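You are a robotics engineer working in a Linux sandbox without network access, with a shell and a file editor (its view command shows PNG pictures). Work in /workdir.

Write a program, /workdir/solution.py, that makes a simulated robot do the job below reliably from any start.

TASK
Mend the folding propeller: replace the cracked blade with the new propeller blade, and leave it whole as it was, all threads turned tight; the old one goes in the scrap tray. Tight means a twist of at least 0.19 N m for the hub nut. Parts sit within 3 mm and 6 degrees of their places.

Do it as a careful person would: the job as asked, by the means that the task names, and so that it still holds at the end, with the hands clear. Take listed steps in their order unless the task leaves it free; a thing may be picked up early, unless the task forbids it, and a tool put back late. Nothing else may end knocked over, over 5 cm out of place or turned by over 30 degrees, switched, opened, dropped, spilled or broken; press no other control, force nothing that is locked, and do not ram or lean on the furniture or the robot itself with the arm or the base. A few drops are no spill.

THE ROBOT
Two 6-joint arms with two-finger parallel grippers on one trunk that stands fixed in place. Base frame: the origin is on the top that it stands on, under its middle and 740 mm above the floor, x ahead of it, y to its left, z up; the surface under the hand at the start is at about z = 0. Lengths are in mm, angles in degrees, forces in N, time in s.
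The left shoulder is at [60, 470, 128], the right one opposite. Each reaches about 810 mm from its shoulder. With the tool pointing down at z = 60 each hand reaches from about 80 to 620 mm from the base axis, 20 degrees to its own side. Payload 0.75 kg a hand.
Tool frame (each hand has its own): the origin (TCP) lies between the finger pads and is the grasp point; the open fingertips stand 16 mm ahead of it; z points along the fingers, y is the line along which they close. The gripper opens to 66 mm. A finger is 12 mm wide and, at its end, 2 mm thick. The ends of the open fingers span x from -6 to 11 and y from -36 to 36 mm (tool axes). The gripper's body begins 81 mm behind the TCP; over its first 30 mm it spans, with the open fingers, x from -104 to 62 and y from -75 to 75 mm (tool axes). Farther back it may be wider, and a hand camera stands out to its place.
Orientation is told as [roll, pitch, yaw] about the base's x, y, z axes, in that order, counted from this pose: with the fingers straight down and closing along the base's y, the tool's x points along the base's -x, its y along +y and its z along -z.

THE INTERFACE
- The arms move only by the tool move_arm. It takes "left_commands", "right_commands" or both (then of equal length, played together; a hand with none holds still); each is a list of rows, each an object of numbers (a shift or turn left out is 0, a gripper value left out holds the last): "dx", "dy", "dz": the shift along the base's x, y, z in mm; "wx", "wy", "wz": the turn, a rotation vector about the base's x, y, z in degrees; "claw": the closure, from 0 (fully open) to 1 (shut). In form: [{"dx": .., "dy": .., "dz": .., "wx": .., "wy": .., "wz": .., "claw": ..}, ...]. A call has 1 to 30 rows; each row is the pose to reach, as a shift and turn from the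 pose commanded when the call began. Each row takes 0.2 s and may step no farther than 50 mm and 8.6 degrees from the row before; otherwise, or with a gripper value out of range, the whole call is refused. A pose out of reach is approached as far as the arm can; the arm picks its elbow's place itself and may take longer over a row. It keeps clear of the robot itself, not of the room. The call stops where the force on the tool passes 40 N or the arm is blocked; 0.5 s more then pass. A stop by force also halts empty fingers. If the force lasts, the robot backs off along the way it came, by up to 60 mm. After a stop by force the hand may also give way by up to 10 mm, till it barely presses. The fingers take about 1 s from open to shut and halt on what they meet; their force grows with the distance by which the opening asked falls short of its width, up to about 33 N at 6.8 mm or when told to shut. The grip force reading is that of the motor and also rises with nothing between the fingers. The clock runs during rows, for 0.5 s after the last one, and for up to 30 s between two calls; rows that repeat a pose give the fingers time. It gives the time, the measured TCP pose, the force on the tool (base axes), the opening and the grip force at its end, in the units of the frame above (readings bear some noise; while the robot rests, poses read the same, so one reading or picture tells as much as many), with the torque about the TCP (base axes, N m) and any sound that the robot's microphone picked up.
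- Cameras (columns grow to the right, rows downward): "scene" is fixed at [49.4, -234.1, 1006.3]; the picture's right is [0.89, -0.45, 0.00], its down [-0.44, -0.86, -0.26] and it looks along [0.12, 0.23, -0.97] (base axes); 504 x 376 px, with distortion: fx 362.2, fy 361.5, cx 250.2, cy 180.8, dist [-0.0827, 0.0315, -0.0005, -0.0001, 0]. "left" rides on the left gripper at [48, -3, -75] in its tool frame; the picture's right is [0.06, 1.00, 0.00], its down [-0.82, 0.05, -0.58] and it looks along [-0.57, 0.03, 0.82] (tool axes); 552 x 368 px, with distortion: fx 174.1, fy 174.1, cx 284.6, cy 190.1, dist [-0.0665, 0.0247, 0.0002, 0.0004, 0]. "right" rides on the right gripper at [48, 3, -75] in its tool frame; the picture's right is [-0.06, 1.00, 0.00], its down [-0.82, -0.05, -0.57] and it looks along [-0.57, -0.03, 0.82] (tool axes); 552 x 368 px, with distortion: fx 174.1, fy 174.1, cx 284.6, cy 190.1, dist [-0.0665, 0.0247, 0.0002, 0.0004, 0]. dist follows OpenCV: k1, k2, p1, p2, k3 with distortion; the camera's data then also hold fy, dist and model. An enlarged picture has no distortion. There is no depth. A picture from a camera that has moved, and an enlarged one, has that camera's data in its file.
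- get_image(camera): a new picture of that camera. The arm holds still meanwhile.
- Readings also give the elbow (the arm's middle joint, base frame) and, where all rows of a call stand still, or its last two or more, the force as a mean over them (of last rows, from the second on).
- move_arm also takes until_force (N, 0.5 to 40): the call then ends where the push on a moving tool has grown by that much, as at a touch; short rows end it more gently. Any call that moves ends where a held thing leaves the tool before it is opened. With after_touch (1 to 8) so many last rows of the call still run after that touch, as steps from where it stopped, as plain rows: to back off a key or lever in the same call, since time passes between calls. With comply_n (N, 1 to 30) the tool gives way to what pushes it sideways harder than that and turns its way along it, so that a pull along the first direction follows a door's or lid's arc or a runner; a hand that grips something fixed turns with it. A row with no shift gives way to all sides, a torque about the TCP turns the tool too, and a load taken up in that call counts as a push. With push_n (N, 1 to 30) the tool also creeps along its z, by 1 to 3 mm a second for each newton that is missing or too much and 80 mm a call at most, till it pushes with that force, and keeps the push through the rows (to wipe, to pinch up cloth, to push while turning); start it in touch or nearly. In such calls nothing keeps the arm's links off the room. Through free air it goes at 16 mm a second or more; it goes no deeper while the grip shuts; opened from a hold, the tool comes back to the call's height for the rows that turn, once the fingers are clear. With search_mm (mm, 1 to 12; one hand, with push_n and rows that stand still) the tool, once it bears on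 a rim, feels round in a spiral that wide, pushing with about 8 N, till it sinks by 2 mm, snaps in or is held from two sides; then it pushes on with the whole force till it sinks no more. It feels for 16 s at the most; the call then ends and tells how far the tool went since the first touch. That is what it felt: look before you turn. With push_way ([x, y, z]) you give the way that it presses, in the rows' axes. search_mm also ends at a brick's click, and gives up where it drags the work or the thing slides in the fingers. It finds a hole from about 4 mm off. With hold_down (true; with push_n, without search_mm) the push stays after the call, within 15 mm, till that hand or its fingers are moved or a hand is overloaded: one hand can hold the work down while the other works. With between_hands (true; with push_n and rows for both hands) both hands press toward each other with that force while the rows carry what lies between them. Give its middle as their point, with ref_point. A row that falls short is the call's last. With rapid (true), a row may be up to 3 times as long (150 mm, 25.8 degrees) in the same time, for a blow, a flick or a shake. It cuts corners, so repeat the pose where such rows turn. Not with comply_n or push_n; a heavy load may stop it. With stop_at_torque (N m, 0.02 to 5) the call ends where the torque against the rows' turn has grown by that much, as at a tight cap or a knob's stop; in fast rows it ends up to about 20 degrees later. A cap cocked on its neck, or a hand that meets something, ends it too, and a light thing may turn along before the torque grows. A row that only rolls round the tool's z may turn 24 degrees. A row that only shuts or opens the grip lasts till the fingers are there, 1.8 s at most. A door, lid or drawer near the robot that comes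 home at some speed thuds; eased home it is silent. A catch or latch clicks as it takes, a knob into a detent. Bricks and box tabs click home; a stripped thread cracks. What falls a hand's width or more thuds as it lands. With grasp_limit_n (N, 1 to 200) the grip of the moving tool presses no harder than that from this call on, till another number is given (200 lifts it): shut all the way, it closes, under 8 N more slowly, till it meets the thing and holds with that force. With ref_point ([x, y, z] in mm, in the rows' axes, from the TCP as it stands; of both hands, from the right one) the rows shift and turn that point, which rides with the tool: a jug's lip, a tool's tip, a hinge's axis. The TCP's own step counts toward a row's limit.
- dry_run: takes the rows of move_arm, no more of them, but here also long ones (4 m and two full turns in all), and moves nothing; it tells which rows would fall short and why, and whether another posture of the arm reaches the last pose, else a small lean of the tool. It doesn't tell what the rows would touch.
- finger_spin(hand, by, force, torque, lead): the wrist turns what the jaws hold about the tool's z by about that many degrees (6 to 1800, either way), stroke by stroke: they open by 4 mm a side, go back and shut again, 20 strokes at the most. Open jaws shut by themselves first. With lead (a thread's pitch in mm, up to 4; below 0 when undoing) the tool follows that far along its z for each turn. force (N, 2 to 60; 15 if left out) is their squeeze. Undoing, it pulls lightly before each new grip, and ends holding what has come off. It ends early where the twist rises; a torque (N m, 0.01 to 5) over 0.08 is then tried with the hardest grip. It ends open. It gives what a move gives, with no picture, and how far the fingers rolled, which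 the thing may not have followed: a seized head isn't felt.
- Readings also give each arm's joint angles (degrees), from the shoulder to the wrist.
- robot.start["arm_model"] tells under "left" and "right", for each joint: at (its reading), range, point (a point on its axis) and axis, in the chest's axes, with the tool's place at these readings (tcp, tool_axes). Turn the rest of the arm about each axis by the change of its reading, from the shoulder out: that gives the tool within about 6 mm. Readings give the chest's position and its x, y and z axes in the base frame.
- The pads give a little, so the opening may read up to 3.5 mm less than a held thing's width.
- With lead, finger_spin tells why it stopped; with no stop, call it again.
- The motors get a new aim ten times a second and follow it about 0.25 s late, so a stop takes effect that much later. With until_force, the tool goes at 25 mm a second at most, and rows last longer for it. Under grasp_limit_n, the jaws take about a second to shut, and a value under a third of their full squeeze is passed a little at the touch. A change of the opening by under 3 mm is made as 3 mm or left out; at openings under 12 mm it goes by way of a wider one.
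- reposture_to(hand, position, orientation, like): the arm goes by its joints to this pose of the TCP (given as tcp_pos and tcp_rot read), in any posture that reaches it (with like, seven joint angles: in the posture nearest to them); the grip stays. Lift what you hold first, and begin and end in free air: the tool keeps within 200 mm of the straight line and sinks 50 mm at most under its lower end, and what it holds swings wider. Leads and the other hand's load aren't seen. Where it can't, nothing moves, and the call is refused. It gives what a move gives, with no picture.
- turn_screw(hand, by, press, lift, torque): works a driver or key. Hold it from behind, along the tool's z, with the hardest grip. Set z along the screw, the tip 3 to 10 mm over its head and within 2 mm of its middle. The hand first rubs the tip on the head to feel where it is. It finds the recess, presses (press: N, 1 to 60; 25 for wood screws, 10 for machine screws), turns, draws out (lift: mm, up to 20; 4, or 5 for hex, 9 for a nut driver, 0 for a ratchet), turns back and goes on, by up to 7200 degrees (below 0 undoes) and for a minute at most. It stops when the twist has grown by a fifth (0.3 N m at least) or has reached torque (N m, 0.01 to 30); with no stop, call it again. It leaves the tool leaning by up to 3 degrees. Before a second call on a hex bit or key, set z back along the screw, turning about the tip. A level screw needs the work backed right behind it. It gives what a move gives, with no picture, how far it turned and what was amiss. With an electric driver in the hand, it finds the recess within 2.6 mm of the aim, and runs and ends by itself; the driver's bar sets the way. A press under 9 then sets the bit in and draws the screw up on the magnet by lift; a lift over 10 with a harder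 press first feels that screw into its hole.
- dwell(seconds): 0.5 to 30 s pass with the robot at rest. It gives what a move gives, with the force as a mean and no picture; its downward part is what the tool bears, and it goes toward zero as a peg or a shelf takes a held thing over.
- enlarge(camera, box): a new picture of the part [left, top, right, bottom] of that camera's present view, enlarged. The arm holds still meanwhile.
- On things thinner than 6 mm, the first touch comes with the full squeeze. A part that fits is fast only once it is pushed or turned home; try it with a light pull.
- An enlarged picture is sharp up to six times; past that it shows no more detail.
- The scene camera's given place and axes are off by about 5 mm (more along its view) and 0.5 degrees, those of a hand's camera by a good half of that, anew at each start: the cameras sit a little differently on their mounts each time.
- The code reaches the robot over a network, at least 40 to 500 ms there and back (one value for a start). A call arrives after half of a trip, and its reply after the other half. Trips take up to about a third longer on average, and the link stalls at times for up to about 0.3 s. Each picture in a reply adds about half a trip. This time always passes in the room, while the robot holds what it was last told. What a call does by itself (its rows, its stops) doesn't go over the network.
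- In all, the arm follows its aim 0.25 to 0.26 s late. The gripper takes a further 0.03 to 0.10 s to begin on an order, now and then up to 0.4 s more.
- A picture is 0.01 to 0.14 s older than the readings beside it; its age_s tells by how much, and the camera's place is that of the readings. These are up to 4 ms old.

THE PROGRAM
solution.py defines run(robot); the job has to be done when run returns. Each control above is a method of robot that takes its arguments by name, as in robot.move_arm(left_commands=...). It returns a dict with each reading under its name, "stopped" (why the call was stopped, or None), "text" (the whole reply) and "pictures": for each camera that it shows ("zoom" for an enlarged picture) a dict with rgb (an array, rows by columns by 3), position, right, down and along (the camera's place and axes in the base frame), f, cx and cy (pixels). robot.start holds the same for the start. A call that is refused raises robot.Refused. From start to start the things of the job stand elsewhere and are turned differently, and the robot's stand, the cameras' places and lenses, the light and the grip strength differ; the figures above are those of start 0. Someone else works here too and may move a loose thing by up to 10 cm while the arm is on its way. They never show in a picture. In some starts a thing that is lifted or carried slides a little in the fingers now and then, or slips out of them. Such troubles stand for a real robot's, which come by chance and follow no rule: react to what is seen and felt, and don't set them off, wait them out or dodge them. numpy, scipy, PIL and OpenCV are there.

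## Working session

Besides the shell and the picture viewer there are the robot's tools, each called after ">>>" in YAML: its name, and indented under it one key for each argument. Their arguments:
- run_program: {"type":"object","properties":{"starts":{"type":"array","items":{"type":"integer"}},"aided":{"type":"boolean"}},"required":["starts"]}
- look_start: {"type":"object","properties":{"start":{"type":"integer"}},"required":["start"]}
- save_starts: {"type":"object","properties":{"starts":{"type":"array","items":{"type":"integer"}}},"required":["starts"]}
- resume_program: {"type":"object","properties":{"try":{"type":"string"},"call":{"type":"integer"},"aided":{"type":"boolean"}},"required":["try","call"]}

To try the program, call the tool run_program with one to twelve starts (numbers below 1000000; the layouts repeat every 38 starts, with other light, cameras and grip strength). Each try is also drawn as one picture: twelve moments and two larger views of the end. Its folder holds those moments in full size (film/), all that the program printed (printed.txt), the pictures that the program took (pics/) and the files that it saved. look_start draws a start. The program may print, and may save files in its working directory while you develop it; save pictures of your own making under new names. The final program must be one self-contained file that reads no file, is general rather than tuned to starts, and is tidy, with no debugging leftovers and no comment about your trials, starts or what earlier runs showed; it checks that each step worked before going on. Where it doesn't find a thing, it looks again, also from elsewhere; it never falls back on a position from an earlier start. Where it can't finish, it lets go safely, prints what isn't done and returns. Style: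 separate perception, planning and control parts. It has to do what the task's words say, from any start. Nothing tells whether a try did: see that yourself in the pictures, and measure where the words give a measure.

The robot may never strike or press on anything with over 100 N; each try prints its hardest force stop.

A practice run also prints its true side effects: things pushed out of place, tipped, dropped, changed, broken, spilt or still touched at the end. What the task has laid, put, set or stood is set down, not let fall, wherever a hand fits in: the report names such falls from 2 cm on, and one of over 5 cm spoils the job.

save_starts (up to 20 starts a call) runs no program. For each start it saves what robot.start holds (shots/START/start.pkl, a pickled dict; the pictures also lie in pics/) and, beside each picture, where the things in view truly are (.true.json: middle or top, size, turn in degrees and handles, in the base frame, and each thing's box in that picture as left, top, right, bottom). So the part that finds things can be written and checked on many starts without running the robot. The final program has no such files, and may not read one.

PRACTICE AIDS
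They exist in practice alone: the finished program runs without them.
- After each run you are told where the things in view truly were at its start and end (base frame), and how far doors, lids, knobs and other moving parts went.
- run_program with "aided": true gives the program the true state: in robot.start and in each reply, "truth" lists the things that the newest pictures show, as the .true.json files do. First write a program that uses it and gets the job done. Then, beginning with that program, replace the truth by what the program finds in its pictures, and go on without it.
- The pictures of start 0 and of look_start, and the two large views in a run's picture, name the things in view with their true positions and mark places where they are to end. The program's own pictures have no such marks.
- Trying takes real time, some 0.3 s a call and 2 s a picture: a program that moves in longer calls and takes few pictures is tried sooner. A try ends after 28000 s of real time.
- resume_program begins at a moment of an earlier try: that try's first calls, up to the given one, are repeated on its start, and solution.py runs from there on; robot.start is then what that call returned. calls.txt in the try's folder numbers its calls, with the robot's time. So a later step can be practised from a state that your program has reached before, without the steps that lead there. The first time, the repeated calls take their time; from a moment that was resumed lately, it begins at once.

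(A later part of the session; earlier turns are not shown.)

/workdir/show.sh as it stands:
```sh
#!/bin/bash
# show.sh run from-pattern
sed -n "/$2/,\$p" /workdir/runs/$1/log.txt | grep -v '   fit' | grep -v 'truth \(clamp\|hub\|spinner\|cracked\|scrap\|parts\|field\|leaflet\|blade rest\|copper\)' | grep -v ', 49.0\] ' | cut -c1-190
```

```bash
cd /workdir; cat dev/p6*.py
```

```text
# ============================================================================
# Control: what a hand can do
# ============================================================================

HUB_OUTLINE = lathe([(33, 38), (14, 85)])
FINGERTIPS = np.array([(-1.2, 0, 16), (9.0, 0, 16)])
PLAIN = 0.12
GAUGE_SPOTS, SURVEY_HEIGHT = [(0, 70), (50, 70), (0, 150), (50, 190)], 185.0
LIGHT_GRIP, STROKE = 8.0, 143.0
DOUBLE_STROKE_LEAD = 2 * STROKE / 360 * THREAD_PITCH
# Twists as the wrist reads them, in N m; its own friction adds about 0.05.
SNUG_TWIST, ENOUGH_TWIST, FULL_TWIST = 0.16, 0.29, 0.34


class Hand(Arm):
    """An arm with its camera at the bench. 'load' is the part that it holds, 'held' that part's pose in the tool."""

    def __init__(self, link, side, bench):
        super().__init__(link, side)
        self.bench, self.load, self.held = bench, None, None
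        self.home_yaw = -90.0 * self.sign
        self.rest_pose = tool_pose((330, 470 * self.sign, 270))

    # --- Seeing ---

    def see(self, *close):
        """A wide view, and an enlarged one of each set of points."""
        wide = self.look()
        views = [wide] + [self.link.look_closer(self.side, wide, points) for points in close]
        for view in views:
            self.hide_fingers(view)
        return views

    def gauge_camera(self):
        """Measures how the camera sits on the hand, from a spot where nothing dark lies behind the fingers."""
        fits = []
        for x, y in GAUGE_SPOTS:
            self.travel(within_reach(self, self.over_stand(x, y * self.sign, SURVEY_HEIGHT)))
            fits.append(self.fit_fingers())
            if fits[-1].support > 0.85:
                break
        found = max(fits, key=lambda found: found.support)
        if found.support < 0.5:
            raise Trouble(f"the {self.side} hand does not see its fingers")
        self.mount = inverse(found.pose) @ self.mount

    def past_load(self, view):
        for body in self.load.bodies if self.load else []:
            view = view.without(carry(self.load_pose, body))
        return view

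    def take_bearing(self, views, guess=None):
        """Corrects the hand's pose, and the views' cameras, by the stand's landmarks."""
        stand, shape = self.bench.stand, self.bench.landmarks()
        clear = [self.past_load(view) for view in views]
        near, far = ([3, 3, 3, 1, 1, 1], 5), ([15, 15, 15, 4, 4, 4], 14)
        for spread, reach in (near, far) if guess is None else (far,):
            found = fit(clear, shape, stand if guess is None else guess, spread, reach)
            log('bearing', gap(stand @ inverse(found.pose) @ self.pose, self.pose), found.support, found.count, found.doubt); keep('bearing', clear[-1], (shape, found.pose))  #DBG
            if found.count > 70 and found.support > 0.3:
                correction = stand @ inverse(found.pose)
                self.set_true_pose(correction @ self.pose)
                for view in views:
                    view.camera = correction @ view.camera
                return
        raise Trouble(f"the {self.side} hand does not see the stand")

    @property
    def load_pose(self):
        return self.pose @ self.held

    def has_grip(self):
        return abs(self.opening - self.load.width) < 4.0

    def check_grip(self):
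        if not self.has_grip():
            raise Trouble(f"the {self.load.name} is not in the fingers")

    def measure_load(self, views):
        """Measures how the part lies in the fingers. A turn in them counts only where it is plainly seen."""
        self.check_grip()
        views = [view.within(self.pose) for view in views]
        found = self.load.fit(views, self.held, [3, 1, 3, 1, 4 if self.load.period else 1.5, 1], 5)
        if found.doubt[4] > max(0.45, abs(gap(found.pose, self.held)[4]) / 5):
            log('   unsure', gap(found.pose, self.held), found.support, found.doubt[4])  #DBG
            found = self.load.fit(views, self.held, [3, 1, 3, 0.3, 0.3, 0.3], 5)
        log('load', self.load.name, six(found.pose), gap(found.pose, self.held), found.support, found.count, found.doubt); keep('load', views[-1], (self.load.shape, found.pose)); truth(self.load.name)  #DBG
        if found.support < 0.2:
            raise Trouble(f"the {self.load.name} is not seen in the fingers")
        self.held = found.pose

    def load_outline(self):
        return carry(self.load_pose, self.load.bodies[0])

    def study_hub(self):
        """Takes a close bearing at the hub, and measures the load if there is one."""
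        outline = carry(self.bench.stand, HUB_OUTLINE)
        views = self.see(np.vstack([outline, self.load_outline()]) if self.load else outline)
        if self.load:
            self.measure_load(views)
        self.take_bearing(views)
        return views

    def measure_seat(self, part, views, *heights):
        """A part's pose on the stand, if it is on its pin or shaft near one of these heights; else None."""
        seat = self.bench.stand @ part.seat
        fits = [part.fit(views, at_height(seat, height), [0.3, 0.3, 4, 0.7, 0.7, 2], 5) for height in heights]
        found = max(fits, key=lambda found: found.count)
        log('seat', part.name, heights, gap(found.pose, at_height(seat, 0)), found.support, found.count); keep('seat', views[-1], (part.shape, found.pose))  #DBG
        return found.pose if found.support > 0.2 and norm(gap(found.pose, seat)[:2]) < 2.5 else None

    def spot(self, part):
        """Finds a part below the hand, near where it was. Tells whether it has kept its place."""
        part.lost = True
        found = self.bench.find(self.see()[0], part, part.pose[:3, 3], 170 if part.is_blade else 130, part.fallen)
        if found is None:
            raise Trouble(f"the {part.name} is not where it was")
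        was, part.pose, part.lost = part.pose, facing(part, found, yaw_of(part.pose)), False
        return norm(gap(part.pose, was)[:2]) < 20 and norm(gap(part.pose, was)[3:]) < 15

    def look_over(self, part):
        self.open_to(FULL_OPENING)
        middle = carry(part.pose, part.points.mean(0))
        self.travel(within_reach(self, tool_pose((*middle[:2], CARRY_HEIGHT + 20), self.home_yaw)))
        self.spot(part)

    def see_which_way_up(self, part):
        """Looks at a loose blade from its sides, till it is plain which way up it lies."""
        self.open_to(FULL_OPENING)
        evidence = 0.0
        for tool in plan_side_views(self, self.bench, part):
            self.travel(tool)
            close = self.see(carry(part.pose, 1.1 * part.points - 10 * X))[1]
            evidence += uprightness([self.bench.without_its_like(close, part)], part.pose)
            if abs(evidence) > PLAIN:
                break
        part.shape = INVERTED_BLADE if evidence < -PLAIN else BLADE

    def look_on_stand(self, part):
        """Tells whether a part is on its pin or shaft, and notes how high."""
        self.open_to(FULL_OPENING)
        self.travel(within_reach(self, self.over_stand(0, part.seat[1, 3], CARRY_HEIGHT + 10)))
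        self.take_bearing(self.see())
        views = self.study_hub()
        place = self.measure_seat(part, views, *np.arange(part.seat[2, 3], part.mouth, 6.0))
        if place is None or place[2, 3] > part.mouth:
            return False
        if part.period:
            miss = gap(part.fit(views, place, [4, 4, 8, 8, 8, 4], 10).pose, self.bench.stand @ part.seat)
            log('on stand', miss)  #DBG
            if norm(miss[:2]) > 2.5 or norm(miss[3:]) > 4:
                return False
        self.bench.mount(part, max(place[2, 3], part.seat[2, 3]))
        return True

    # --- Going about ---

    def travel(self, goal, height=CARRY_HEIGHT):
        """Rises clear of the things on the table, goes over the goal by the clearest way, and sinks to it."""
        start = self.pose
        if norm(gap(goal, start)[:2]) < 15 and norm(gap(goal, start)[3:]) < 20:
            return self.move(goal, pace=12)
        ends = [within_reach(self, at_height(p, max(p[2, 3], height))) for p in (start, goal)]
        route = plan_route(self, self.bench.room, *ends, self.load_points())[1] if self.bench.room else ends[1:]
        self.move(ends[0], *route, goal)

    def load_points(self):
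        return carry(self.held, self.load.points[::6]) if self.load else np.zeros((0, 3))

    def retire(self):
        if norm(gap(self.rest_pose, self.pose)[:3]) > 40:
            self.travel(self.rest_pose)

    def over_stand(self, x, y, z):
        return self.bench.stand @ tool_pose((x, y, z), self.home_yaw)

    def come_free(self):
        """After a trouble: keeps a load that is free and firmly held, else opens; then rises straight up."""
        part = self.load
        if part and (part.mounted or not self.has_grip()):
            self.load, part.lost, part.fallen = None, True, True
            part.pose = self.pose @ self.held
        self.anchor()
        if not self.load and self.opening < FULL_OPENING - 4:
            self.open_to(max(self.opening, part.width if part else 0) + 14)
        if self.pose[2, 3] < CARRY_HEIGHT - 5:
            self.move(within_reach(self, at_height(self.pose, CARRY_HEIGHT)), pace=4, free=False)

    # --- Taking and leaving ---

    def grasp(self, part, grip):
        """Comes down on a part from close above and shuts the fingers on it."""
        goal = part.pose @ grip
        self.move(shifted(goal, 12 * Z), pace=10)
        self.settle(shifted(goal, 12 * Z), 1.5, angle=1.0, tries=2)
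        self.move(goal, pace=4)
        self.settle(goal, 1.0, angle=1.0, tries=4)
        self.close_on(part)

    def close_on(self, part):
        self.send([self.slack_aim()])
        self.load, self.held = part, inverse(self.pose) @ part.pose
        self.shut()
        self.held = inverse(self.pose) @ part.pose
        self.held[1, 3] = 0.0
        st(self, 'shut on ' + part.name)  #DBG
        self.check_grip()

    def release(self):
        """Opens the fingers round the load, and notes where it was left."""
        part = self.load
        part.pose, self.load = self.load_pose, None
        self.send([self.slack_aim()])
        self.open_to(part.width + 16)
        self.move(shifted(self.pose, 35 * Z), pace=8)

    def take_from_stand(self, part, grip):
        self.open_to(part.width + 18)
        above = shifted(part.pose @ grip, 32 * Z)
        self.travel(at_height(above, max(above[2, 3], CARRY_HEIGHT)))
        self.take_bearing(self.see())
        self.move(above, pace=12)
        self.study_hub()
        self.grasp(part, grip)
        self.lift_off()

    def lift_off(self):
        """Draws the load straight up, off its pin or shaft."""
        part = self.load
        self.move(shifted(self.pose, (part.tip + 9 - self.load_pose[2, 3]) * Z), pace=3, free=False)
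        st(self, 'lifted')  #DBG
        part.mounted = False
        self.study_hub()
        if self.load_pose[2, 3] < part.tip - 2:
            raise Trouble(f"the {part.name} did not come off")

    def take_from_table(self, part, grip):
        """Takes a loose part, unless it turns out to lie elsewhere; then it only notes the new place."""
        self.open_to(FULL_OPENING)
        self.travel(shifted(part.pose @ grip, 65 * Z))
        if not self.spot(part):
            return
        part.lost = True
        self.open_to(part.width + 20)
        self.move(shifted(part.pose @ grip, 30 * Z), pace=10)
        views = self.see(carry(part.pose, 1.6 * part.bodies[0]))
        found = part.fit(views, part.pose, [5, 5, 4, 5, 5, 4] if tilt_of(part.pose) > 4 else [4, 4, 3, 1.5, 1.5, 3], 7)
        log('close', part.name, six(found.pose), gap(found.pose, part.pose), found.support, found.count, found.doubt); keep('close', views[-1], (part.shape, found.pose))  #DBG
        if found.support < 0.4:
            raise Trouble(f"the {part.name} is not where it was")
        part.pose = facing(part, found.pose, yaw_of(part.pose))
        self.grasp(part, grip)
        part.lost = part.fallen = False
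        self.move(shifted(self.pose, 20 * Z), pace=5, free=False)
        self.measure_load(self.see(self.load_outline()))

    def turn_over(self):
        """Stands the blade on its tip, and lays it down the other way up while its root turns in a light grip."""
        part = self.load
        swing, descent, place = plan_turnover(self, self.bench)
        self.travel(swing[0])
        self.load, part.pose, part.lost, part.fallen = None, place, True, True
        self.move(*swing[1:], pace=12, free=False)
        self.look(); st(self, 'over'); truth('propeller')  #DBG
        self.shut(LIGHT_GRIP)
        self.move(*descent[:-1], shifted(descent[-1], 12 * Z), pace=8, free=False)
        self.look(); st(self, 'laid'); truth('propeller')  #DBG
        self.touch_down(descent[-1])
        self.load, self.held, part.shape = part, inverse(self.pose) @ place, BLADE
        self.release()

    def drag(self, part, tool, shift):
        """Draws or pushes a flat part over the table with the tips of the shut fingers."""
        part.lost = True
        self.shut()
        self.travel(shifted(tool, 15 * Z))
        self.settle(shifted(tool, 15 * Z), 1.5, angle=1.5, tries=2)
        pressing = self.touch_down(tool)
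        st(self, 'drag from'); truth(part.name.split()[-1])  #DBG
        self.move(pressing, shifted(pressing, shift), pace=4, free=False)
        st(self, 'drag to'); truth(part.name.split()[-1])  #DBG
        self.move(shifted(tool, shift + 30 * Z), pace=6, free=False)
        part.pose = shifted(part.pose, shift)

    def holds_askew(self):
        return not self.load.period and tilt_of(self.held) < 165

    def can_bring(self, places):
        return any(effort(self, place @ inverse(self.held)) < MOST_EFFORT for place in places)

    def put_down(self, place):
        """Lowers the load till it, or else the fingertips, rest on what is under this pose."""
        self.travel(shifted(place, 25 * Z) @ inverse(self.held))
        self.measure_load(self.see(self.load_outline()))
        goal = place @ inverse(self.held)
        floor, tips = carry(place, self.load.points)[:, 2].min(), carry(goal, FINGERTIPS)[:, 2].min()
        self.touch_down(shifted(goal, max(floor - tips, 0) * Z))
        st(self, 'down')  #DBG
        self.check_grip()
        self.release()

    def spot_tray(self):
        """Carries the blade to beside the tray, where it does not hide it. Tells where the tray is, or None."""
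        start, tray = at_height(self.pose, CARRY_HEIGHT), self.bench.tray
        options = []
        for place, side in product(tray_places(tray), (-70, 70)):
            goal = at_height(place @ pose((-55, side, 0)) @ inverse(self.held), CARRY_HEIGHT)
            if self.can_bring([place]):
                price = plan_route(self, self.bench.room, start, goal, self.load_points())[0]
                options.append((price + 2 * effort(self, place @ inverse(self.held)), goal))
        if not options:
            raise Trouble("the scrap tray is out of reach")
        self.travel(min(options, key=lambda option: option[0])[1])
        return find_tray(self.past_load(self.see()[0]), tray[:3, 3], 130)

    # --- Fitting ---

    def holding_at(self, height, offset=(0, 0)):
        """The tool's pose that has the load over its seat, with its underside at this height."""
        seat = shifted(at_height(self.load.seat, height), (*offset, 0))
        return self.bench.stand @ seat @ inverse(self.held)

    def load_miss(self, height, offset=(0, 0)):
        return gap(self.holding_at(height, offset) @ self.held, self.load_pose)

    def line_up(self, height, offset):
        for _ in range(4):
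            self.settle(self.holding_at(height, offset), 0.4, self.held[:3, 3], 0.8)
            self.study_hub()
            miss = self.load_miss(height, offset)
            log('line up', miss)  #DBG
            if norm(miss[:2]) < (0.9 if self.load.is_blade else 0.6) and abs(miss[2]) < 2 and norm(miss[3:]) < 2:
                return

    def slide_on(self):
        """Brings the load over its pin or shaft, and some millimetres down it."""
        part = self.load
        self.travel(self.holding_at(SHAFT_TOP + 14))
        self.study_hub()
        for height in np.arange(part.mouth + 6, SHAFT_TOP + 8, 14.0)[:2][::-1]:
            self.move(self.holding_at(height), pace=6)
            self.study_hub()
        for offset in [(0, 0), (0, 0), (0, 1), (0, -1), (1, 0), (-1, 0)]:
            self.move(self.holding_at(part.mouth + 3, offset), pace=2)
            self.line_up(part.mouth + 3, offset)
            self.move(self.holding_at(part.mouth - 5.5, offset), pace=1.2, free=False)
            self.study_hub()
            miss = self.load_miss(part.mouth)
            st(self, 'slid'); log('   miss', miss)  #DBG
            if miss[2] > 2.2 and norm(miss[:2]) < 3:
                return
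            self.move(self.holding_at(part.mouth + 4), pace=2, free=False)
        raise Trouble(f"the {part.name} does not go on")

    def press_home(self, height, most, slack):
        """Pushes the load down to this height, within the slack, aiming up to 'most' mm beyond it."""
        for beyond in np.arange(2, most + 1, 3):
            self.move(self.holding_at(height - beyond), pace=2, free=False)
            st(self, 'pressed'); log('   miss', self.load_miss(height))  #DBG
            self.check_grip()
            if self.load_pose[2, 3] < height + 1.2 and (most < 10 or self.link.readings.get("heard")):
                return
        if self.load_pose[2, 3] > height + slack + 1:
            raise Trouble(f"the {self.load.name} does not go down to its seat")

    def check_seat(self, part, height, slack):
        """Makes sure that a part that was let go sits at this height, within the slack, and points the right way."""
        part.lost = True
        place = self.measure_seat(part, self.study_hub(), height)
        if place is None or abs(place[2, 3] - height) > slack or abs(gap(place, self.bench.stand @ part.seat)[5]) > 4:
            raise Trouble(f"the {part.name} is not on its seat")
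        self.bench.mount(part, height)
        part.lost = False

    # --- Turning the nut ---

    def nut_grip(self, rise=0.0):
        return self.over_stand(0, 0, self.nut_height + self.bench.nut.grip[2] + rise)

    @property
    def nut_height(self):
        return self.bench.nut.pose[2, 3]

    def rolled(self, aim, angle):
        """An aim with the wrist rolled this far, in the way in which it has room."""
        return aim @ flat_pose((0, 0, 0), -self.sign * angle)

    def straddle_nut(self):
        """Puts the open fingers round the nut, on its axis."""
        self.open_to(self.bench.nut.width + 18)
        self.travel(self.nut_grip(30))
        self.study_hub()
        self.move(self.nut_grip(1), pace=5)
        self.follow_nut(0.0)

    def follow_nut(self, rise):
        """Measures the nut's height, which has changed by about this much, and brings the fingers level with it."""
        nut = self.bench.nut
        place = self.measure_seat(nut, self.study_hub(), np.clip(self.nut_height + rise, NUT_SEAT, THREAD_START))
        if place is None:
            raise Trouble("the hub nut is not seen on the shaft")
        self.bench.mount(nut, place[2, 3])
        self.settle(self.nut_grip(), 2.0, angle=1.2, tries=3)

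    def spin_nut(self, way):
        """Two quick strokes on the nut; way is +1 to undo it, -1 to run it down. Tells how far it rose."""
        start, opened = self.nut_height, self.bench.nut.width + 10
        aim = self.slack_aim(self.nut_grip(way * DOUBLE_STROKE_LEAD / 2))
        self.send([aim])
        out = [self.rolled(aim, STROKE * k / 6) for k in range(7)]
        shut_out = way == self.sign
        aims = out + out[::-1] if shut_out else out[1:] + out[::-1] + out[:1]
        openings = [0.0] * 7 + [opened] * 7 if shut_out else [opened] * 6 + [0.0] * 7 + [opened]
        self.send(aims * 2, openings * 2)
        st(self, 'strokes')  #DBG
        self.follow_nut(way * DOUBLE_STROKE_LEAD)
        return self.nut_height - start

    def twist_nut(self):
        """One slow clockwise stroke, which ends once the nut is tight. Tells the hardest twist that it held."""
        opened, aim = self.bench.nut.width + 10, self.slack_aim(self.nut_grip())
        start, end = (STROKE, 0.0) if self.sign > 0 else (0.0, STROKE)
        self.send([aim] + [self.rolled(aim, start * k / 6) for k in range(1, 7)], [opened] * 7)
        self.shut()
        angle, twists = start, [0.0, 0.0]
        while angle != end and min(twists[-2:]) < FULL_TWIST:
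            step = 14.0 if max(twists[-2:]) < SNUG_TWIST else 4.0 if twists[-1] < FULL_TWIST else 1.0
            angle += np.clip(end - angle, -step, step)
            self.send([self.rolled(aim, angle)] * 2)
            twists.append(self.reading("torque")[2])
            if max(twists) > ENOUGH_TWIST and max(twists[-3:]) < max(twists) - 0.05:
                break
        log('twists', np.array(twists), 'w', self.opening)  #DBG
        self.open_to(opened)
        self.send([self.rolled(aim, angle * k / 6) for k in range(5, -1, -1)])
        self.follow_nut(-abs(angle - start) / 360 * THREAD_PITCH)
        return max(map(min, zip(twists, twists[1:])))

    def unscrew(self):
        """Turns the nut till it is at the top of its thread and rises no more."""
        self.straddle_nut()
        for _ in range(14):
            if self.spin_nut(1) < DOUBLE_STROKE_LEAD / 2 and self.nut_height > THREAD_START - 1.2:
                return
        raise Trouble("the hub nut does not come loose")

    def screw_tight(self):
        """Runs the nut down and tightens it: to the full twist or, where the fingers slip, twice to enough."""
        self.straddle_nut()
        for _ in range(14):
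            if self.nut_height < NUT_SEAT + 1.1:
                break
            self.spin_nut(-1)
        else:
            raise Trouble("the hub nut does not run down")
        twists = [0.0, 0.0]
        while len(twists) < 9 and twists[-1] < FULL_TWIST and twists[-2] < ENOUGH_TWIST:
            twists = sorted([*twists, self.twist_nut()])
        if twists[-1] < ENOUGH_TWIST or self.nut_height > NUT_SEAT + 1.0:
            raise Trouble("the hub nut does not come tight")
```

```bash
cd /workdir; cat dev/p7*.py; cat dev/dbg.py
```

```text
# ============================================================================
# The job
# ============================================================================

LOOKOUTS = [(200, 150, 230), (200, 380, 230)]


class Job:
    def __init__(self, robot):
        self.link, self.bench = Link(robot), Bench()
        self.hands = [Hand(self.link, side, self.bench) for side in ("left", "right")]
        self.fitter, self.nut_is_undone = None, False

    def use(self, hand):
        """Clears the table of the other hand."""
        for other in self.hands:
            if other is not hand:
                other.retire()
        return hand

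    def nearest(self, place):
        return min(self.hands, key=lambda hand: norm(hand.chain.shoulder - place[:3, 3]) - 20 * hand.sign)

    def hunt(self, what, finder, hands=None):
        """Looks for a thing with the scene camera, and then with the hands from several places."""
        self.use(None)
        found = finder(self.link.look("scene"))
        for hand in hands or self.hands:
            for x, y, z in LOOKOUTS:
                if found is None:
                    self.use(hand).travel(tool_pose((x, y * hand.sign, z), hand.home_yaw))
                    found = finder(hand.past_load(hand.see()[0]))
        if found is None:
            raise Trouble(f"the {what} is not to be seen")
        return found

    def survey(self):
        bench, seats = self.bench, BLADE_SEATS
        for hand in self.hands:
            hand.anchor()
            hand.open_to(FULL_OPENING)
        self.use(None)
        self.link.call("dwell", seconds=0.5)
        for hand in self.hands:
            hand.look()
        scene = self.link.look("scene")
        keep('scene', scene)  #DBG
        bench.stand = self.hunt("stand", lambda view: find_stand(view, *WORK_AREA, np.arange(-88, 90, 4.0)))
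        bench.good.seat, bench.cracked.seat = seats
        self.fitter = self.nearest(bench.stand)
        for part, z in ((bench.bar, BAR_SEAT), (bench.nut, NUT_SEAT), (bench.spinner, NUT_SEAT)):
            part.seat = flat_pose((0, 0, z), self.fitter.home_yaw)
        for part in (bench.good, bench.cracked, bench.bar, bench.nut, bench.spinner):
            bench.mount(part)
        views, marks = [scene], np.zeros(2)
        for hand in sorted(self.hands, key=lambda hand: hand is self.fitter):
            self.use(hand).gauge_camera()
            hand.travel(hand.over_stand(0, 70 * hand.sign, SURVEY_HEIGHT))
            view = hand.see()[0]
            guess = find_stand(view, bench.stand[:3, 3], 60, yaw_of(bench.stand) + np.arange(-10, 11, 2.0))
            hand.take_bearing([view], bench.stand if guess is None else guess)
            hand.take_bearing([view])
            views.append(view)
            for k, seat in enumerate(seats):
                place = bench.stand @ seat
                close = self.link.look_closer(hand.side, view, carry(place, WING_BODY[4:].reshape(-1, 3)))
                hand.hide_fingers(close)
                mark = blemish(close, place)
                log('blemish', k, mark); keep(f'wing{k}', close, ([], place))  #DBG
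                marks[k] += mark or 0.0
        bad = int(np.argmax(marks))
        bench.good.seat, bench.cracked.seat, bench.new.seat = seats[1 - bad], seats[bad], seats[bad]
        bench.mount(bench.good)
        bench.mount(bench.cracked)
        columns = [(np.zeros(3), 42.0, 3.0)] + [(hand.chain.shoulder, 55.0, 40.0) for hand in self.hands]
        bench.room = Room(views, bench.stand, columns)
        cv2.imwrite('room.png', np.hstack([bench.room.bare * 3, bench.room.depth * 3]).clip(0, 255).astype(np.uint8))  #DBG

    def holder(self, part):
        return next((hand for hand in self.hands if hand.load is part), None)

    def locate(self, part):
        """Finds a part whose place is in doubt: on its seat, near where it was, or anywhere on the table."""
        bench = self.bench
        part.mounted = False
        if part.pose is not None:
            if norm(gap(part.pose, bench.stand @ part.seat)[:2]) < 25:
                part.lost = part.fallen = not self.use(self.fitter).look_on_stand(part)
                if part.mounted:
                    return
            try:
                return self.use(self.nearest(part.pose)).look_over(part)
            except Trouble as trouble:
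                print(f"Looking further: {trouble}.")
        part.pose = self.hunt(part.name, lambda view: bench.find(view, part, *WORK_AREA))
        self.use(self.nearest(part.pose)).look_over(part)

    def pick_up(self, part, places):
        bench = self.bench
        if part.lost or part.pose is None:
            self.locate(part)
        if part.period and part.on_side(part.pose):
            hand = self.use(self.nearest(part.pose))
            return hand.drag(part, *plan_topple(hand, bench, part))
        if part.fallen and part in (bench.good, bench.new):
            self.use(self.nearest(part.pose)).see_which_way_up(part)
        hands = sorted(self.hands, key=lambda hand: hand is not self.fitter)
        hand, grip, part.pose = plan_grip(hands, bench, part, places)
        part.seat = facing(part, part.seat, hand.home_yaw)
        tool, may_drag = part.pose @ grip, part is bench.bar or (part.is_blade and part.fallen)
        self.use(hand)
        if part is bench.nut and not self.nut_is_undone:
            hand.unscrew()
            hand.close_on(part)
            hand.lift_off()
            self.nut_is_undone = True
        elif part.mounted:
            hand.take_from_stand(part, grip)
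        elif may_drag and (hand.has_balked_at(tool) or clash(bench, bench.relief(part), tool, part.width + 20) > 3):
            hand.drag(part, *plan_drag(hand, bench, part))
        else:
            hand.take_from_table(part, grip)

    def take(self, part, places=()):
        """Gives a hand that holds a part and can bring it to one of the places.

        Where the hand that reaches the part cannot, it sets the part down for the other one."""
        for _ in range(14):
            hand = self.holder(part)
            if hand is None:
                self.pick_up(part, places)
            elif part.inverted:
                self.use(hand).turn_over()
            elif hand.holds_askew():
                self.use(hand).put_down(plan_parking(hand, hand, self.bench))
                part.lost = part.fallen = True
            elif not places or hand.can_bring([facing(part, place, hand.home_yaw) for place in places]):
                return self.use(hand)
            else:
                other = next(other for other in self.hands if other is not hand)
                self.use(hand).put_down(plan_parking(hand, other, self.bench))
        raise Trouble(f"no hand has got the {part.name}")

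    def set_aside(self, part):
        hand = self.take(part)
        hand.put_down(plan_parking(hand, self.fitter, self.bench))

    def find_tray(self):
        self.bench.tray = self.hunt("scrap tray", lambda view: find_tray(view, *WORK_AREA), self.hands[::-1])

    def scrap(self):
        bench, part = self.bench, self.bench.cracked
        if not self.holder(part):
            self.find_tray()
        hand = self.take(part, tray_places(bench.tray))
        for _ in range(4):
            was, bench.tray = bench.tray, self.use(hand).spot_tray()
            if bench.tray is None:
                self.find_tray()
            elif norm(gap(bench.tray, was)[:2]) < 40:
                break
        hand.put_down(min(tray_places(bench.tray), key=lambda place: norm(gap(place, hand.load_pose)[3:])))
        part.lost = True
        hand.open_to(FULL_OPENING)
        hand.travel(at_height(part.pose @ pose(-30 * X) @ inverse(hand.held), CARRY_HEIGHT + 30))
        view = hand.see()[0]
        tray, found = find_tray(view, bench.tray[:3, 3], 130), part.fit([view], part.pose, [5, 5, 3, 2, 2, 3], 10)
        log('in tray', six(found.pose), gap(found.pose, part.pose), found.support, found.count); keep('intray', view, (part.shape, found.pose))  #DBG
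        if tray is None or found.support < 0.4 or not in_tray(tray, found.pose):
            raise Trouble("the cracked blade is not seen in the tray")
        bench.tray, part.pose, part.lost = tray, found.pose, False

    def fit_part(self, part, height, push, slack):
        """Puts a part on the stand at this height. push: how far the aim may go beyond; slack: the miss allowed."""
        hand = self.take(part, [self.bench.stand @ part.seat])
        hand.slide_on()
        hand.press_home(height, push, slack)
        hand.release()
        hand.check_seat(part, height, slack)

    def check_good_blade(self):
        """Puts the good blade back if it has been knocked off its seat."""
        good = self.bench.good
        if good.lost:
            self.locate(good)
        if not good.mounted:
            self.fit_part(good, BLADE_SEAT, 5, 7.0)

    def steps(self):
        bench = self.bench
        return [("look the propeller over", self.survey),
                ("take the spinner off", lambda: self.set_aside(bench.spinner)),
                ("take the hub nut off", lambda: self.set_aside(bench.nut)),
                ("take the clamp bar off", lambda: self.set_aside(bench.bar)),
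                ("put the cracked blade in the scrap tray", self.scrap),
                ("fit the new blade", lambda: self.fit_part(bench.new, BLADE_SEAT, 5, 7.0)),
                ("keep the good blade in its place", self.check_good_blade),
                ("fit the clamp bar", lambda: self.fit_part(bench.bar, BAR_SEAT, 8, 1.5)),
                ("start the hub nut", lambda: self.fit_part(bench.nut, THREAD_START, 5, 2.0)),
                ("turn the hub nut tight", lambda: self.use(self.fitter).screw_tight()),
                ("press the spinner on", lambda: self.fit_part(bench.spinner, NUT_SEAT, 20, 1.5))]

    def attempt(self, name, step):
        """Tries a step a few times. Tells whether it worked."""
        for _ in range(7):
            try:
                step()
                return True
            except Trouble as trouble:
                print(f"Could not {name}: {trouble}.")
                log('TROUBLE', trouble, _T[0]); truth('')  #DBG
                self.bench.good.lost = True
            for hand in self.hands:
                try:
                    hand.come_free()
                except Trouble as trouble:
                    print(f"While backing away: {trouble}.")
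        return False

    def let_go(self):
        for hand in self.hands:
            if hand.load:
                self.use(hand).put_down(plan_parking(hand, hand, self.bench))

    def run(self):
        steps = self.steps()
        log('=====', steps[0][0], _T[0])  #DBG
        while steps and self.attempt(*steps[0]):
            steps.pop(0)
            log('=====', steps[0][0] if steps else 'end', _T[0])  #DBG
        self.attempt("let go", self.let_go)
        self.attempt("clear the hands", lambda: self.use(None))
        print("Not done: " + "; ".join(name for name, _ in steps) + "." if steps else "The propeller is mended.")


def run(robot):
    robot = Rec(robot)  #DBG
    Job(robot).run()
import pickle, os, glob, json, time, traceback
np.set_printoptions(precision=2, suppress=True, linewidth=170)
_LOG=open('log.txt','w'); _N=[0]; _REC=[]; _L=[None]; _T=[0.0]
REPLAY=None
KEEP=True
def log(*a):
    _LOG.write(f"#{_N[0]} "+' '.join(f'{x:.2f}' if isinstance(x,(float,np.floating)) else str(x) for x in a)+'\n'); _LOG.flush()
def six(p):
    R=p[:3,:3]
    if R[2,2]<0: R=R@FINGERS_DOWN
    return np.r_[p[:3,3],Rotation.from_matrix(R).as_euler('xyz',degrees=True)]
def _pack(r):
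    r=dict(r); r['pictures']={k:{**v,'rgb':cv2.imencode('.png',np.asarray(v['rgb'],np.uint8))[1].tobytes()} for k,v in (r.get('pictures') or {}).items()}
    return r
def _unpack(r):
    r=dict(r); r['pictures']={k:{**v,'rgb':cv2.imdecode(np.frombuffer(v['rgb'],np.uint8),1)} for k,v in (r.get('pictures') or {}).items()}
    return r
class Rec:
    def __init__(self,robot):
        self.robot=robot; self.old=[]; self.Refused=robot.Refused
        self.start=robot.start
        if REPLAY:
            old=pickle.load(open(f'/workdir/runs/{REPLAY[0]}/rec.pkl','rb'))
            self.start=_unpack(old[0][2]); self.old=old[1:REPLAY[1]+1]
        _REC.append(('start',{},_pack(self.start))); _L[0]=self.start
    def __getattr__(self,name):
        def f(**kw):
            if self.old:
                n,k,r=self.old.pop(0); assert n==name,(n,name,_N[0])
                r=_unpack(r)
            else:
                try: r=getattr(self.robot,name)(**kw)
                except self.Refused as e:
                    log('REFUSED',name,e); raise
            _N[0]+=1; _L[0]=r; _REC.append((name,kw,_pack(r))); _T[0]=r.get('time',_T[0])
            if r.get('stopped'): log('STOPPED',name,r['stopped'][:110])
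            for l in r['text'].split('\n'):
                if l.startswith('heard'): log(l)
            return r
        return f
def st(a,tag=''):
    log(tag,a.side,six(a.pose),'F',a.reading('force'),'T',a.reading('torque'),'w',a.opening,'g',a.reading('grasp_force'),'t',_T[0])
def truth(*names):
    for t in _L[0].get('truth') or []:
        if 'centre' in t and any(n in t['name'] for n in names): log('   truth',t['name'],t['centre'],t['yaw'],t['tilt'])
def extra(r): log('   text:',' | '.join(l for l in r['text'].split('\n') if not l.startswith(('left','right','chest','time'))))
def keep(tag,view,*items):
    if not KEEP: return
    im=np.clip(view.image,0,255).astype(np.uint8)[:,:,::-1].copy()
    im[view.hidden>0]=im[view.hidden>0]*0.7+np.array([40,0,0])
    v=copy.copy(view); v.image=np.clip(v.image,0,255).astype(np.uint8)
    if KEEP==2 or KEEP is True: pickle.dump((v.__dict__,[p for s,p in items]),open(f'v{_N[0]:03d}_{tag}.pkl','wb'))
    for shape,place in items:
        for c in shape:
            pts=c.outline(carry(inverse(place),view.camera[:3,3]))[0]
            if len(pts):
                for u in view.pixels(carry(place,pts))[::2]:
                    if abs(u).max()<2000: cv2.circle(im,tuple(np.round(u*8).astype(int)),5,(255,0,255),-1,cv2.LINE_AA,3)
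    cv2.imwrite(f'v{_N[0]:03d}_{tag}.png',im)
def done(): pickle.dump(_REC,open('rec.pkl','wb'))

_run=run
def run(robot):
    try: _run(robot)
    except Exception:
        log(traceback.format_exc()); print(traceback.format_exc())
    finally: done()
```

```bash
cd /workdir; ./show.sh 048_start148 'cracked blade in the scrap' | head -120; cat runs/048_start148/printed.txt
```

```text
#169 ===== put the cracked blade in the scrap tray 271.10
#171 tray 0.49 [ 298. -388.    0.    0.    0.    6.] [ 299.79 -384.74   -1.62    0.08    1.75    8.59] 0.43 100 [0.84 0.47 1.88 0.98 0.7  0.2 ]
#171 grip cracked blade right [  13.5   -0.    17.5    0.     0.  -180. ] [216.87 -90.91  45.     0.     0.   -90.  ] 1.00
#174 bearing [ 0.73  0.57  0.87 -0.02  0.05  0.12] 0.92 606 [0.07 0.19 0.27 0.13 0.14 0.04]
#177 bearing [ 0.67 -0.05 -0.61 -0.01 -0.   -0.1 ] 0.87 755 [0.03 0.11 0.11 0.08 0.06 0.03]
#181 shut on cracked blade right [ 216.94 -104.56   62.55    0.11   -0.04   90.09] F [0.5, 2.5, 0.3] T [-0.36, 0.14, 0.0] w 17.60 g 33.10 t 291.60
#182 lifted right [ 216.94 -104.33   88.6     0.01   -0.34   90.04] F [0.7, -0.8, -9.4] T [0.35, -0.16, 0.01] w 17.60 g 32.70 t 294.40
#184 load cracked blade [-13.49  -0.02  16.91  -0.07   0.28 179.84] [ 0.14 -0.02 -0.65 -0.04 -0.32 -0.24] 0.60 114 [0.25 0.06 0.28 0.74 0.31 0.09]
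#184 bearing [ 0.42  0.82  0.59 -0.16  0.23  0.14] 0.76 239 [0.08 0.32 0.28 0.11 0.24 0.07]
#185 DROP ('cracked blade', 1, 'carry', 0.68) [ 364.33 -306.85  120.      0.04    0.6  -141.78]
#188 TROUBLE the held thing left the tool 303.50
#188    truth propeller blade [241.0, 245.0, 28.0] -23.00 0
#193 tray 0.42 [ 298. -388.    0.    0.    0.    6.] [ 300.21 -384.7    -1.71    0.16    1.83    8.62] 0.45 106 [0.82 0.46 1.89 0.98 0.72 0.2 ]
#196 find cracked blade [0.79, 0.79, 0.67, 0.66, 0.55, 0.55, 0.45, 0.42, 0.42]
#196    truth propeller blade [241.0, 245.0, 28.0] -23.00 0
#196 grip cracked blade right [  15.48   -0.     17.85    0.     -8.   -180.  ] [ 383.78 -334.74    0.34   -0.02    0.02 -144.77] 98.32
#196 drag [ 347.02 -356.7    19.32    0.      0.     90.  ] [  -0. -110.    0.]
#199 press 12.0 right [ 346.32 -356.82   31.62    0.12    0.12   89.83] F [2.2, 0.1, 6.1] T [-0.11, 0.41, -0.02] w 0.00 g 23.00 t 325.50
#200 press 10.0 right [ 347.23 -356.28   28.44    0.01    0.04   89.82] F [0.9, 2.7, 5.5] T [-0.21, 0.32, 0.0] w 0.00 g 22.70 t 327.00
#201 press 8.0 right [ 347.02 -356.65   27.18    0.08   -0.16   89.81] F [1.4, 1.8, 5.4] T [-0.21, 0.28, 0.03] w 0.00 g 23.70 t 328.20
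#202 press 6.0 right [ 347.1  -357.01   26.07   -0.3     0.07   90.11] F [5.1, 1.3, 10.0] T [-0.1, 0.39, 0.02] w 0.00 g 23.10 t 329.30
#203 press 4.0 right [ 347.4  -356.82   25.98   -0.41   -0.02   90.11] F [-5.3, -3.3, 13.4] T [-0.14, 0.43, -0.01] w 0.00 g 23.90 t 330.70
#204 press 2.0 right [ 348.84 -356.06   25.69   -0.74   -0.39   90.1 ] F [-6.8, -3.2, 22.4] T [-0.2, 0.3, 0.02] w 0.00 g 23.50 t 332.20
#204 drag from right [ 348.84 -356.06   25.69   -0.74   -0.39   90.1 ] F [-6.8, -3.2, 22.4] T [-0.2, 0.3, 0.02] w 0.00 g 23.50 t 332.20
#204    truth propeller blade [241.0, 245.0, 28.0] -23.00 0
#206 drag to right [ 347.9  -465.91   25.08   -0.88   -0.1    89.99] F [10.1, 1.8, -3.3] T [0.02, 0.07, -0.11] w 0.00 g 23.00 t 339.90
#206    truth propeller blade [241.0, 245.0, 28.0] -23.00 0
#210 find cracked blade [0.75, 0.75, 0.64, 0.63, 0.52, 0.52, 0.47, 0.42, 0.36]
#210    truth propeller blade [241.0, 245.0, 28.0] -23.00 0
#210 grip cracked blade right [  13.5   -0.    17.5    0.     0.  -180. ] [ 402.29 -446.01   -5.55    4.01   -1.29 -176.8 ] 82.33
#210 drag [ 357.42 -444.31   14.46    0.      0.     90.  ] [ 22.96 -55.43   0.  ]
#213 press 12.0 right [ 356.6  -443.99   25.85   -0.      0.04   89.8 ] F [-1.1, -1.4, 6.2] T [-0.06, 0.3, -0.08] w 0.00 g 26.00 t 355.50
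#214 press 10.0 right [ 358.32 -443.82   26.17   -0.22   -0.05   90.3 ] F [-11.1, -1.5, 4.4] T [0.02, 0.44, -0.08] w 0.00 g 26.00 t 356.70
#215 press 8.0 right [ 359.61 -444.06   25.58   -0.62   -0.11   90.1 ] F [1.8, 1.4, 20.0] T [-0.11, 0.49, 0.0] w 0.00 g 25.90 t 358.00
#215 drag from right [ 359.61 -444.06   25.58   -0.62   -0.11   90.1 ] F [1.8, 1.4, 20.0] T [-0.11, 0.49, 0.0] w 0.00 g 25.90 t 358.00
#215    truth propeller blade [241.0, 245.0, 28.0] -23.00 0
#216 drag to right [ 382.77 -495.15   26.16   -0.66   -0.16   90.51] F [-13.9, 6.5, 13.5] T [-0.11, -0.31, 0.06] w 0.00 g 25.70 t 362.20
#216    truth propeller blade [241.0, 245.0, 28.0] -23.00 0
#220 find cracked blade [0.79, 0.78, 0.66, 0.66, 0.55, 0.55, 0.48, 0.47, 0.44]
#220    truth propeller blade [241.0, 245.0, 28.0] -23.00 0
#220 grip cracked blade right [  17.24    0.     17.93    0.    -15.   -180.  ] [ 427.1  -494.64   -3.32    2.52   -1.74 -167.91] 4.00
#223 find cracked blade [0.55, 0.53, 0.43, 0.42, 0.41, 0.34, 0.27, 0.27, 0.24]
#223    truth propeller blade [241.0, 245.0, 28.0] -23.00 0
#227 close cracked blade [ 423.61 -495.73    3.03    0.22   -0.53 -168.12] [ 0.48  0.8   0.64  0.12 -0.09  0.25] 0.88 257 [0.19 0.04 0.2  0.43 0.31 0.08]
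#233 shut on cracked blade right [ 407.25 -499.05   21.21   -0.13  -15.28   11.25] F [4.4, -1.5, -0.2] T [-0.01, 0.33, 0.09] w 17.90 g 32.10 t 390.90
#236 load cracked blade [-11.74   0.25  21.4   -0.   -16.24 179.27] [-0.44  0.25 -0.53  0.1   0.42 -0.06] 0.91 171 [0.18 0.03 0.21 0.37 0.19 0.09]
#238 tray 0.13 [ 336.21 -496.7     0.      0.      0.      6.  ] [ 336.05 -487.77   -0.21    0.     -0.18    0.96] 0.47 20 [10.    1.29  1.99  1.    0.99  0.76]
#240 tray 0.79 [ 342. -480.    0.    0.    0.    6.] [ 340.97 -494.04   -0.08   -0.03    0.13    0.11] 0.57 103 [0.78 0.37 1.93 0.91 0.92 0.21]
#242 tray 0.13 [ 328.97 -482.04    0.      0.      0.    174.  ] [ 328.99 -488.13    0.18    0.01   -0.29 -179.59] 0.34 13 [10.    1.9   1.98  1.    0.98  1.13]
#244 tray 0.79 [ 342. -480.    0.    0.    0.    6.] [ 341.25 -493.93   -0.28    0.11    0.05    0.04] 0.55 99 [0.78 0.38 1.94 0.91 0.93 0.21]
#246 tray 0.13 [ 329.25 -481.93    0.      0.      0.    174.  ] [ 319.34 -488.37    0.09   -0.01   -0.35 -179.74] 0.46 16 [1.5  1.96 1.98 1.   0.98 1.1 ]
#248 tray 0.79 [ 342. -480.    0.    0.    0.    6.] [ 341.06 -494.     -0.2     0.08    0.06    0.09] 0.59 106 [0.78 0.37 1.91 0.9  0.92 0.21]
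#250 tray 0.12 [ 329.06 -482.      0.      0.      0.    174.  ] [ 319.32 -487.71    0.07   -0.01   -0.32  179.96] 0.45 15 [1.56 2.13 1.98 1.   0.98 1.21]
#252 tray 0.79 [ 342. -480.    0.    0.    0.    6.] [ 341.05 -494.06   -0.23   -0.04    0.18    0.07] 0.57 103 [0.78 0.37 1.93 0.91 0.92 0.21]
#255 load cracked blade [-11.96   0.15  21.38  -0.1  -15.74 179.43] [-0.22 -0.1  -0.03  0.09 -0.5   0.13] 0.91 174 [0.16 0.03 0.19 0.35 0.19 0.08]
#256 press 12.0 right [ 400.34 -492.31   33.72    0.48  -15.64   -0.48] F [0.3, -0.6, 4.8] T [0.1, 0.17, 0.0] w 17.90 g 33.20 t 428.50
#257 press 10.0 right [ 400.49 -493.61   31.58    0.27  -15.72   -0.59] F [2.0, 0.9, 6.4] T [0.11, 0.36, 0.01] w 17.90 g 33.20 t 429.90
#258 press 8.0 right [ 400.36 -493.92   29.07    0.26  -15.72   -0.59] F [0.2, 1.3, 6.5] T [0.08, 0.36, -0.01] w 17.90 g 32.70 t 431.00
#259 press 6.0 right [ 400.15 -493.94   27.33    0.25  -15.72   -0.59] F [2.0, 0.8, 5.4] T [0.05, 0.38, -0.04] w 17.90 g 33.00 t 432.10
#260 press 4.0 right [ 400.46 -494.24   25.23    0.55  -15.65   -0.7 ] F [-3.3, 1.3, 4.2] T [-0.03, 0.38, 0.03] w 17.90 g 33.10 t 433.30
#261 press 2.0 right [ 400.33 -494.37   23.67    0.43  -15.84   -0.7 ] F [2.2, -0.9, 7.0] T [0.08, 0.43, 0.01] w 17.90 g 33.30 t 434.40
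#262 press 0.0 right [ 400.12 -493.7    21.25    0.17  -15.42   -0.41] F [-9.0, -0.4, 4.1] T [0.03, 0.39, 0.0] w 17.80 g 33.00 t 435.80
#263 press -2.0 right [ 402.43 -493.51   21.18    0.21  -16.02   -0.31] F [0.8, 0.7, 9.5] T [-0.1, 0.51, 0.01] w 17.80 g 33.00 t 436.90
#264 press -4.0 right [ 403.01 -493.94   21.08    0.27  -16.43   -0.6 ] F [-0.4, 1.3, 15.4] T [-0.09, 0.53, 0.1] w 17.80 g 32.70 t 438.30
#264 down right [ 403.01 -493.94   21.08    0.27  -16.43   -0.6 ] F [-0.4, 1.3, 15.4] T [-0.09, 0.53, 0.1] w 17.80 g 32.70 t 438.30
#270 tray 0.22 [ 333.05 -502.06    0.      0.      0.      6.  ] [ 332.83 -494.8    -0.39   -0.01    0.01    1.61] 0.25 20 [10.    0.97  1.94  1.    0.99  0.68]
#270 in tray [ 420.43 -500.44    3.1     0.67    0.3   179.61] [-0.1  -6.57 -0.86 -0.66  0.39 -0.41] 0.97 134
#270 TROUBLE the cracked blade is not seen in the tray 445.90
#270    truth propeller blade [241.0, 245.0, 28.0] -23.00 0
#274 tray 0.43 [ 338. -480.    0.    0.    0.  168.] [ 340.63 -499.95   -0.5    -0.2    -0.05  179.77] 0.75 130 [0.82 0.37 1.81 0.84 0.89 0.2 ]
#277 find cracked blade [0.82, 0.81, 0.68, 0.68, 0.45, 0.44]
#277    truth propeller blade [241.0, 245.0, 28.0] -23.00 0
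#277 grip cracked blade right [  15.48   -0.     17.85    0.     -8.   -180.  ] [ 423.86 -498.72    0.96   -0.15   -0.5   179.84] 3.05
#280 find cracked blade [0.56, 0.53, 0.44, 0.43, 0.42, 0.34]
#280    truth propeller blade [241.0, 245.0, 28.0] -23.00 0
#284 close cracked blade [ 420.94 -498.9     3.54    0.29   -0.54  179.71] [ 0.39  0.45  0.67 -0.07  0.36  0.24] 0.88 259 [0.17 0.05 0.22 0.45 0.33 0.07]
#288 shut on cracked blade right [ 405.35 -498.68   20.88   -0.38   -7.64   -0.28] F [1.0, -0.2, -0.4] T [0.03, 0.04, -0.05] w 17.20 g 33.30 t 476.60
#291 load cracked blade [-11.64   1.29  18.47   0.62  -8.61 176.73] [ 1.51  1.29 -0.79 -0.51  0.44 -3.14] 0.85 161 [0.27 0.04 0.31 0.48 0.27 0.09]
#293 tray 0.18 [ 332.63 -511.95    0.      0.      0.      6.  ] [ 332.48 -501.86   -0.3     0.02   -0.24    0.82] 0.40 19 [10.    1.6   1.98  1.    0.98  0.9 ]
#295 tray 0.59 [ 346. -480.    0.    0.    0.  162.] [ 342.83 -478.49    0.01   -0.18   -0.05  162.73] 0.09 21 [2.59 4.21 1.97 0.98 0.96 2.73]
#297 tray 0.00 [482.  32.   0.   0.   0. 129.] [482.  32.   0.   0.   0. 129.] 0.00 0 [10. 10.  2.  1.  1.  4.]
#299 tray 0.28 [ 418. -480.    0.    0.    0.   12.] [ 415.78 -500.39    0.02    0.01   -0.07    0.13] 0.42 40 [5.57 0.33 2.   1.   1.   0.3 ]
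#302 tray 0.89 [ 350. -480.    0.    0.    0.  174.] [ 347.98 -518.03    2.99   -1.15    0.02  179.13] 0.77 181 [0.64 4.35 1.73 0.38 0.49 1.2 ]
#304 tray 0.84 [ 366. -480.    0.    0.    0.  174.] [ 365.27 -486.7     0.85    0.1    -0.33  174.25] 0.09 20 [1.95 7.9  1.84 1.   0.93 3.53]
#304 TROUBLE the scrap tray is not to be seen 508.20
#304    truth propeller blade [241.0, 245.0, 28.0] -23.00 0
#306 Traceback (most recent call last):
  File "solution.py", line 2076, in run
    try: _run(robot)
         ~~~~^^^^^^^
  File "solution.py", line 2012, in run
    Job(robot).run()
    ~~~~~~~~~~~~~~^^
  File "solution.py", line 2002, in run
    while steps and self.attempt(*steps[0]):
                    ~~~~~~~~~~~~^^^^^^^^^^^
  File "solution.py", line 1981, in attempt
    step()
    ~~~~^^
  File "solution.py", line 1929, in scrap
    hand = self.take(part, tray_places(bench.tray))
                           ~~~~~~~~~~~^^^^^^^^^^^^
  File "solution.py", line 1310, in tray_places
    return [tray @ flat_pose(TRAY_FLOOR * Z, yaw) @ pose(-BLADE_MIDDLE * X) for yaw in (0, 180)]
            ~~~~~^~~~~~~~~~~~~~~~~~~~~~~~~~~~~~~~
ValueError: matmul: Input operand 0 does not have enough dimensions (has 0, gufunc core with signature (n?,k),(k,m?)->(n?,m?) requires 1)

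drops [('clamp bar', 1, 'carry', 0.96), ('cracked blade', 1, 'carry', 0.68)]
Could not take the clamp bar off: the held thing left the tool.
Could not put the cracked blade in the scrap tray: the held thing left the tool.
Could not put the cracked blade in the scrap tray: the cracked blade is not seen in the tray.
Could not put the cracked blade in the scrap tray: the scrap tray is not to be seen.
Traceback (most recent call last):
  File "solution.py", line 2076, in run
    try: _run(robot)
         ~~~~^^^^^^^
  File "solution.py", line 2012, in run
    Job(robot).run()
    ~~~~~~~~~~~~~~^^
  File "solution.py", line 2002, in run
    while steps and self.attempt(*steps[0]):
                    ~~~~~~~~~~~~^^^^^^^^^^^
  File "solution.py", line 1981, in attempt
    step()
    ~~~~^^
  File "solution.py", line 1929, in scrap
    hand = self.take(part, tray_places(bench.tray))
                           ~~~~~~~~~~~^^^^^^^^^^^^
  File "solution.py", line 1310, in tray_places
    return [tray @ flat_pose(TRAY_FLOOR * Z, yaw) @ pose(-BLADE_MIDDLE * X) for yaw in (0, 180)]
            ~~~~~^~~~~~~~~~~~~~~~~~~~~~~~~~~~~~~~
ValueError: matmul: Input operand 0 does not have enough dimensions (has 0, gufunc core with signature (n?,k),(k,m?)->(n?,m?) requires 1)
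```

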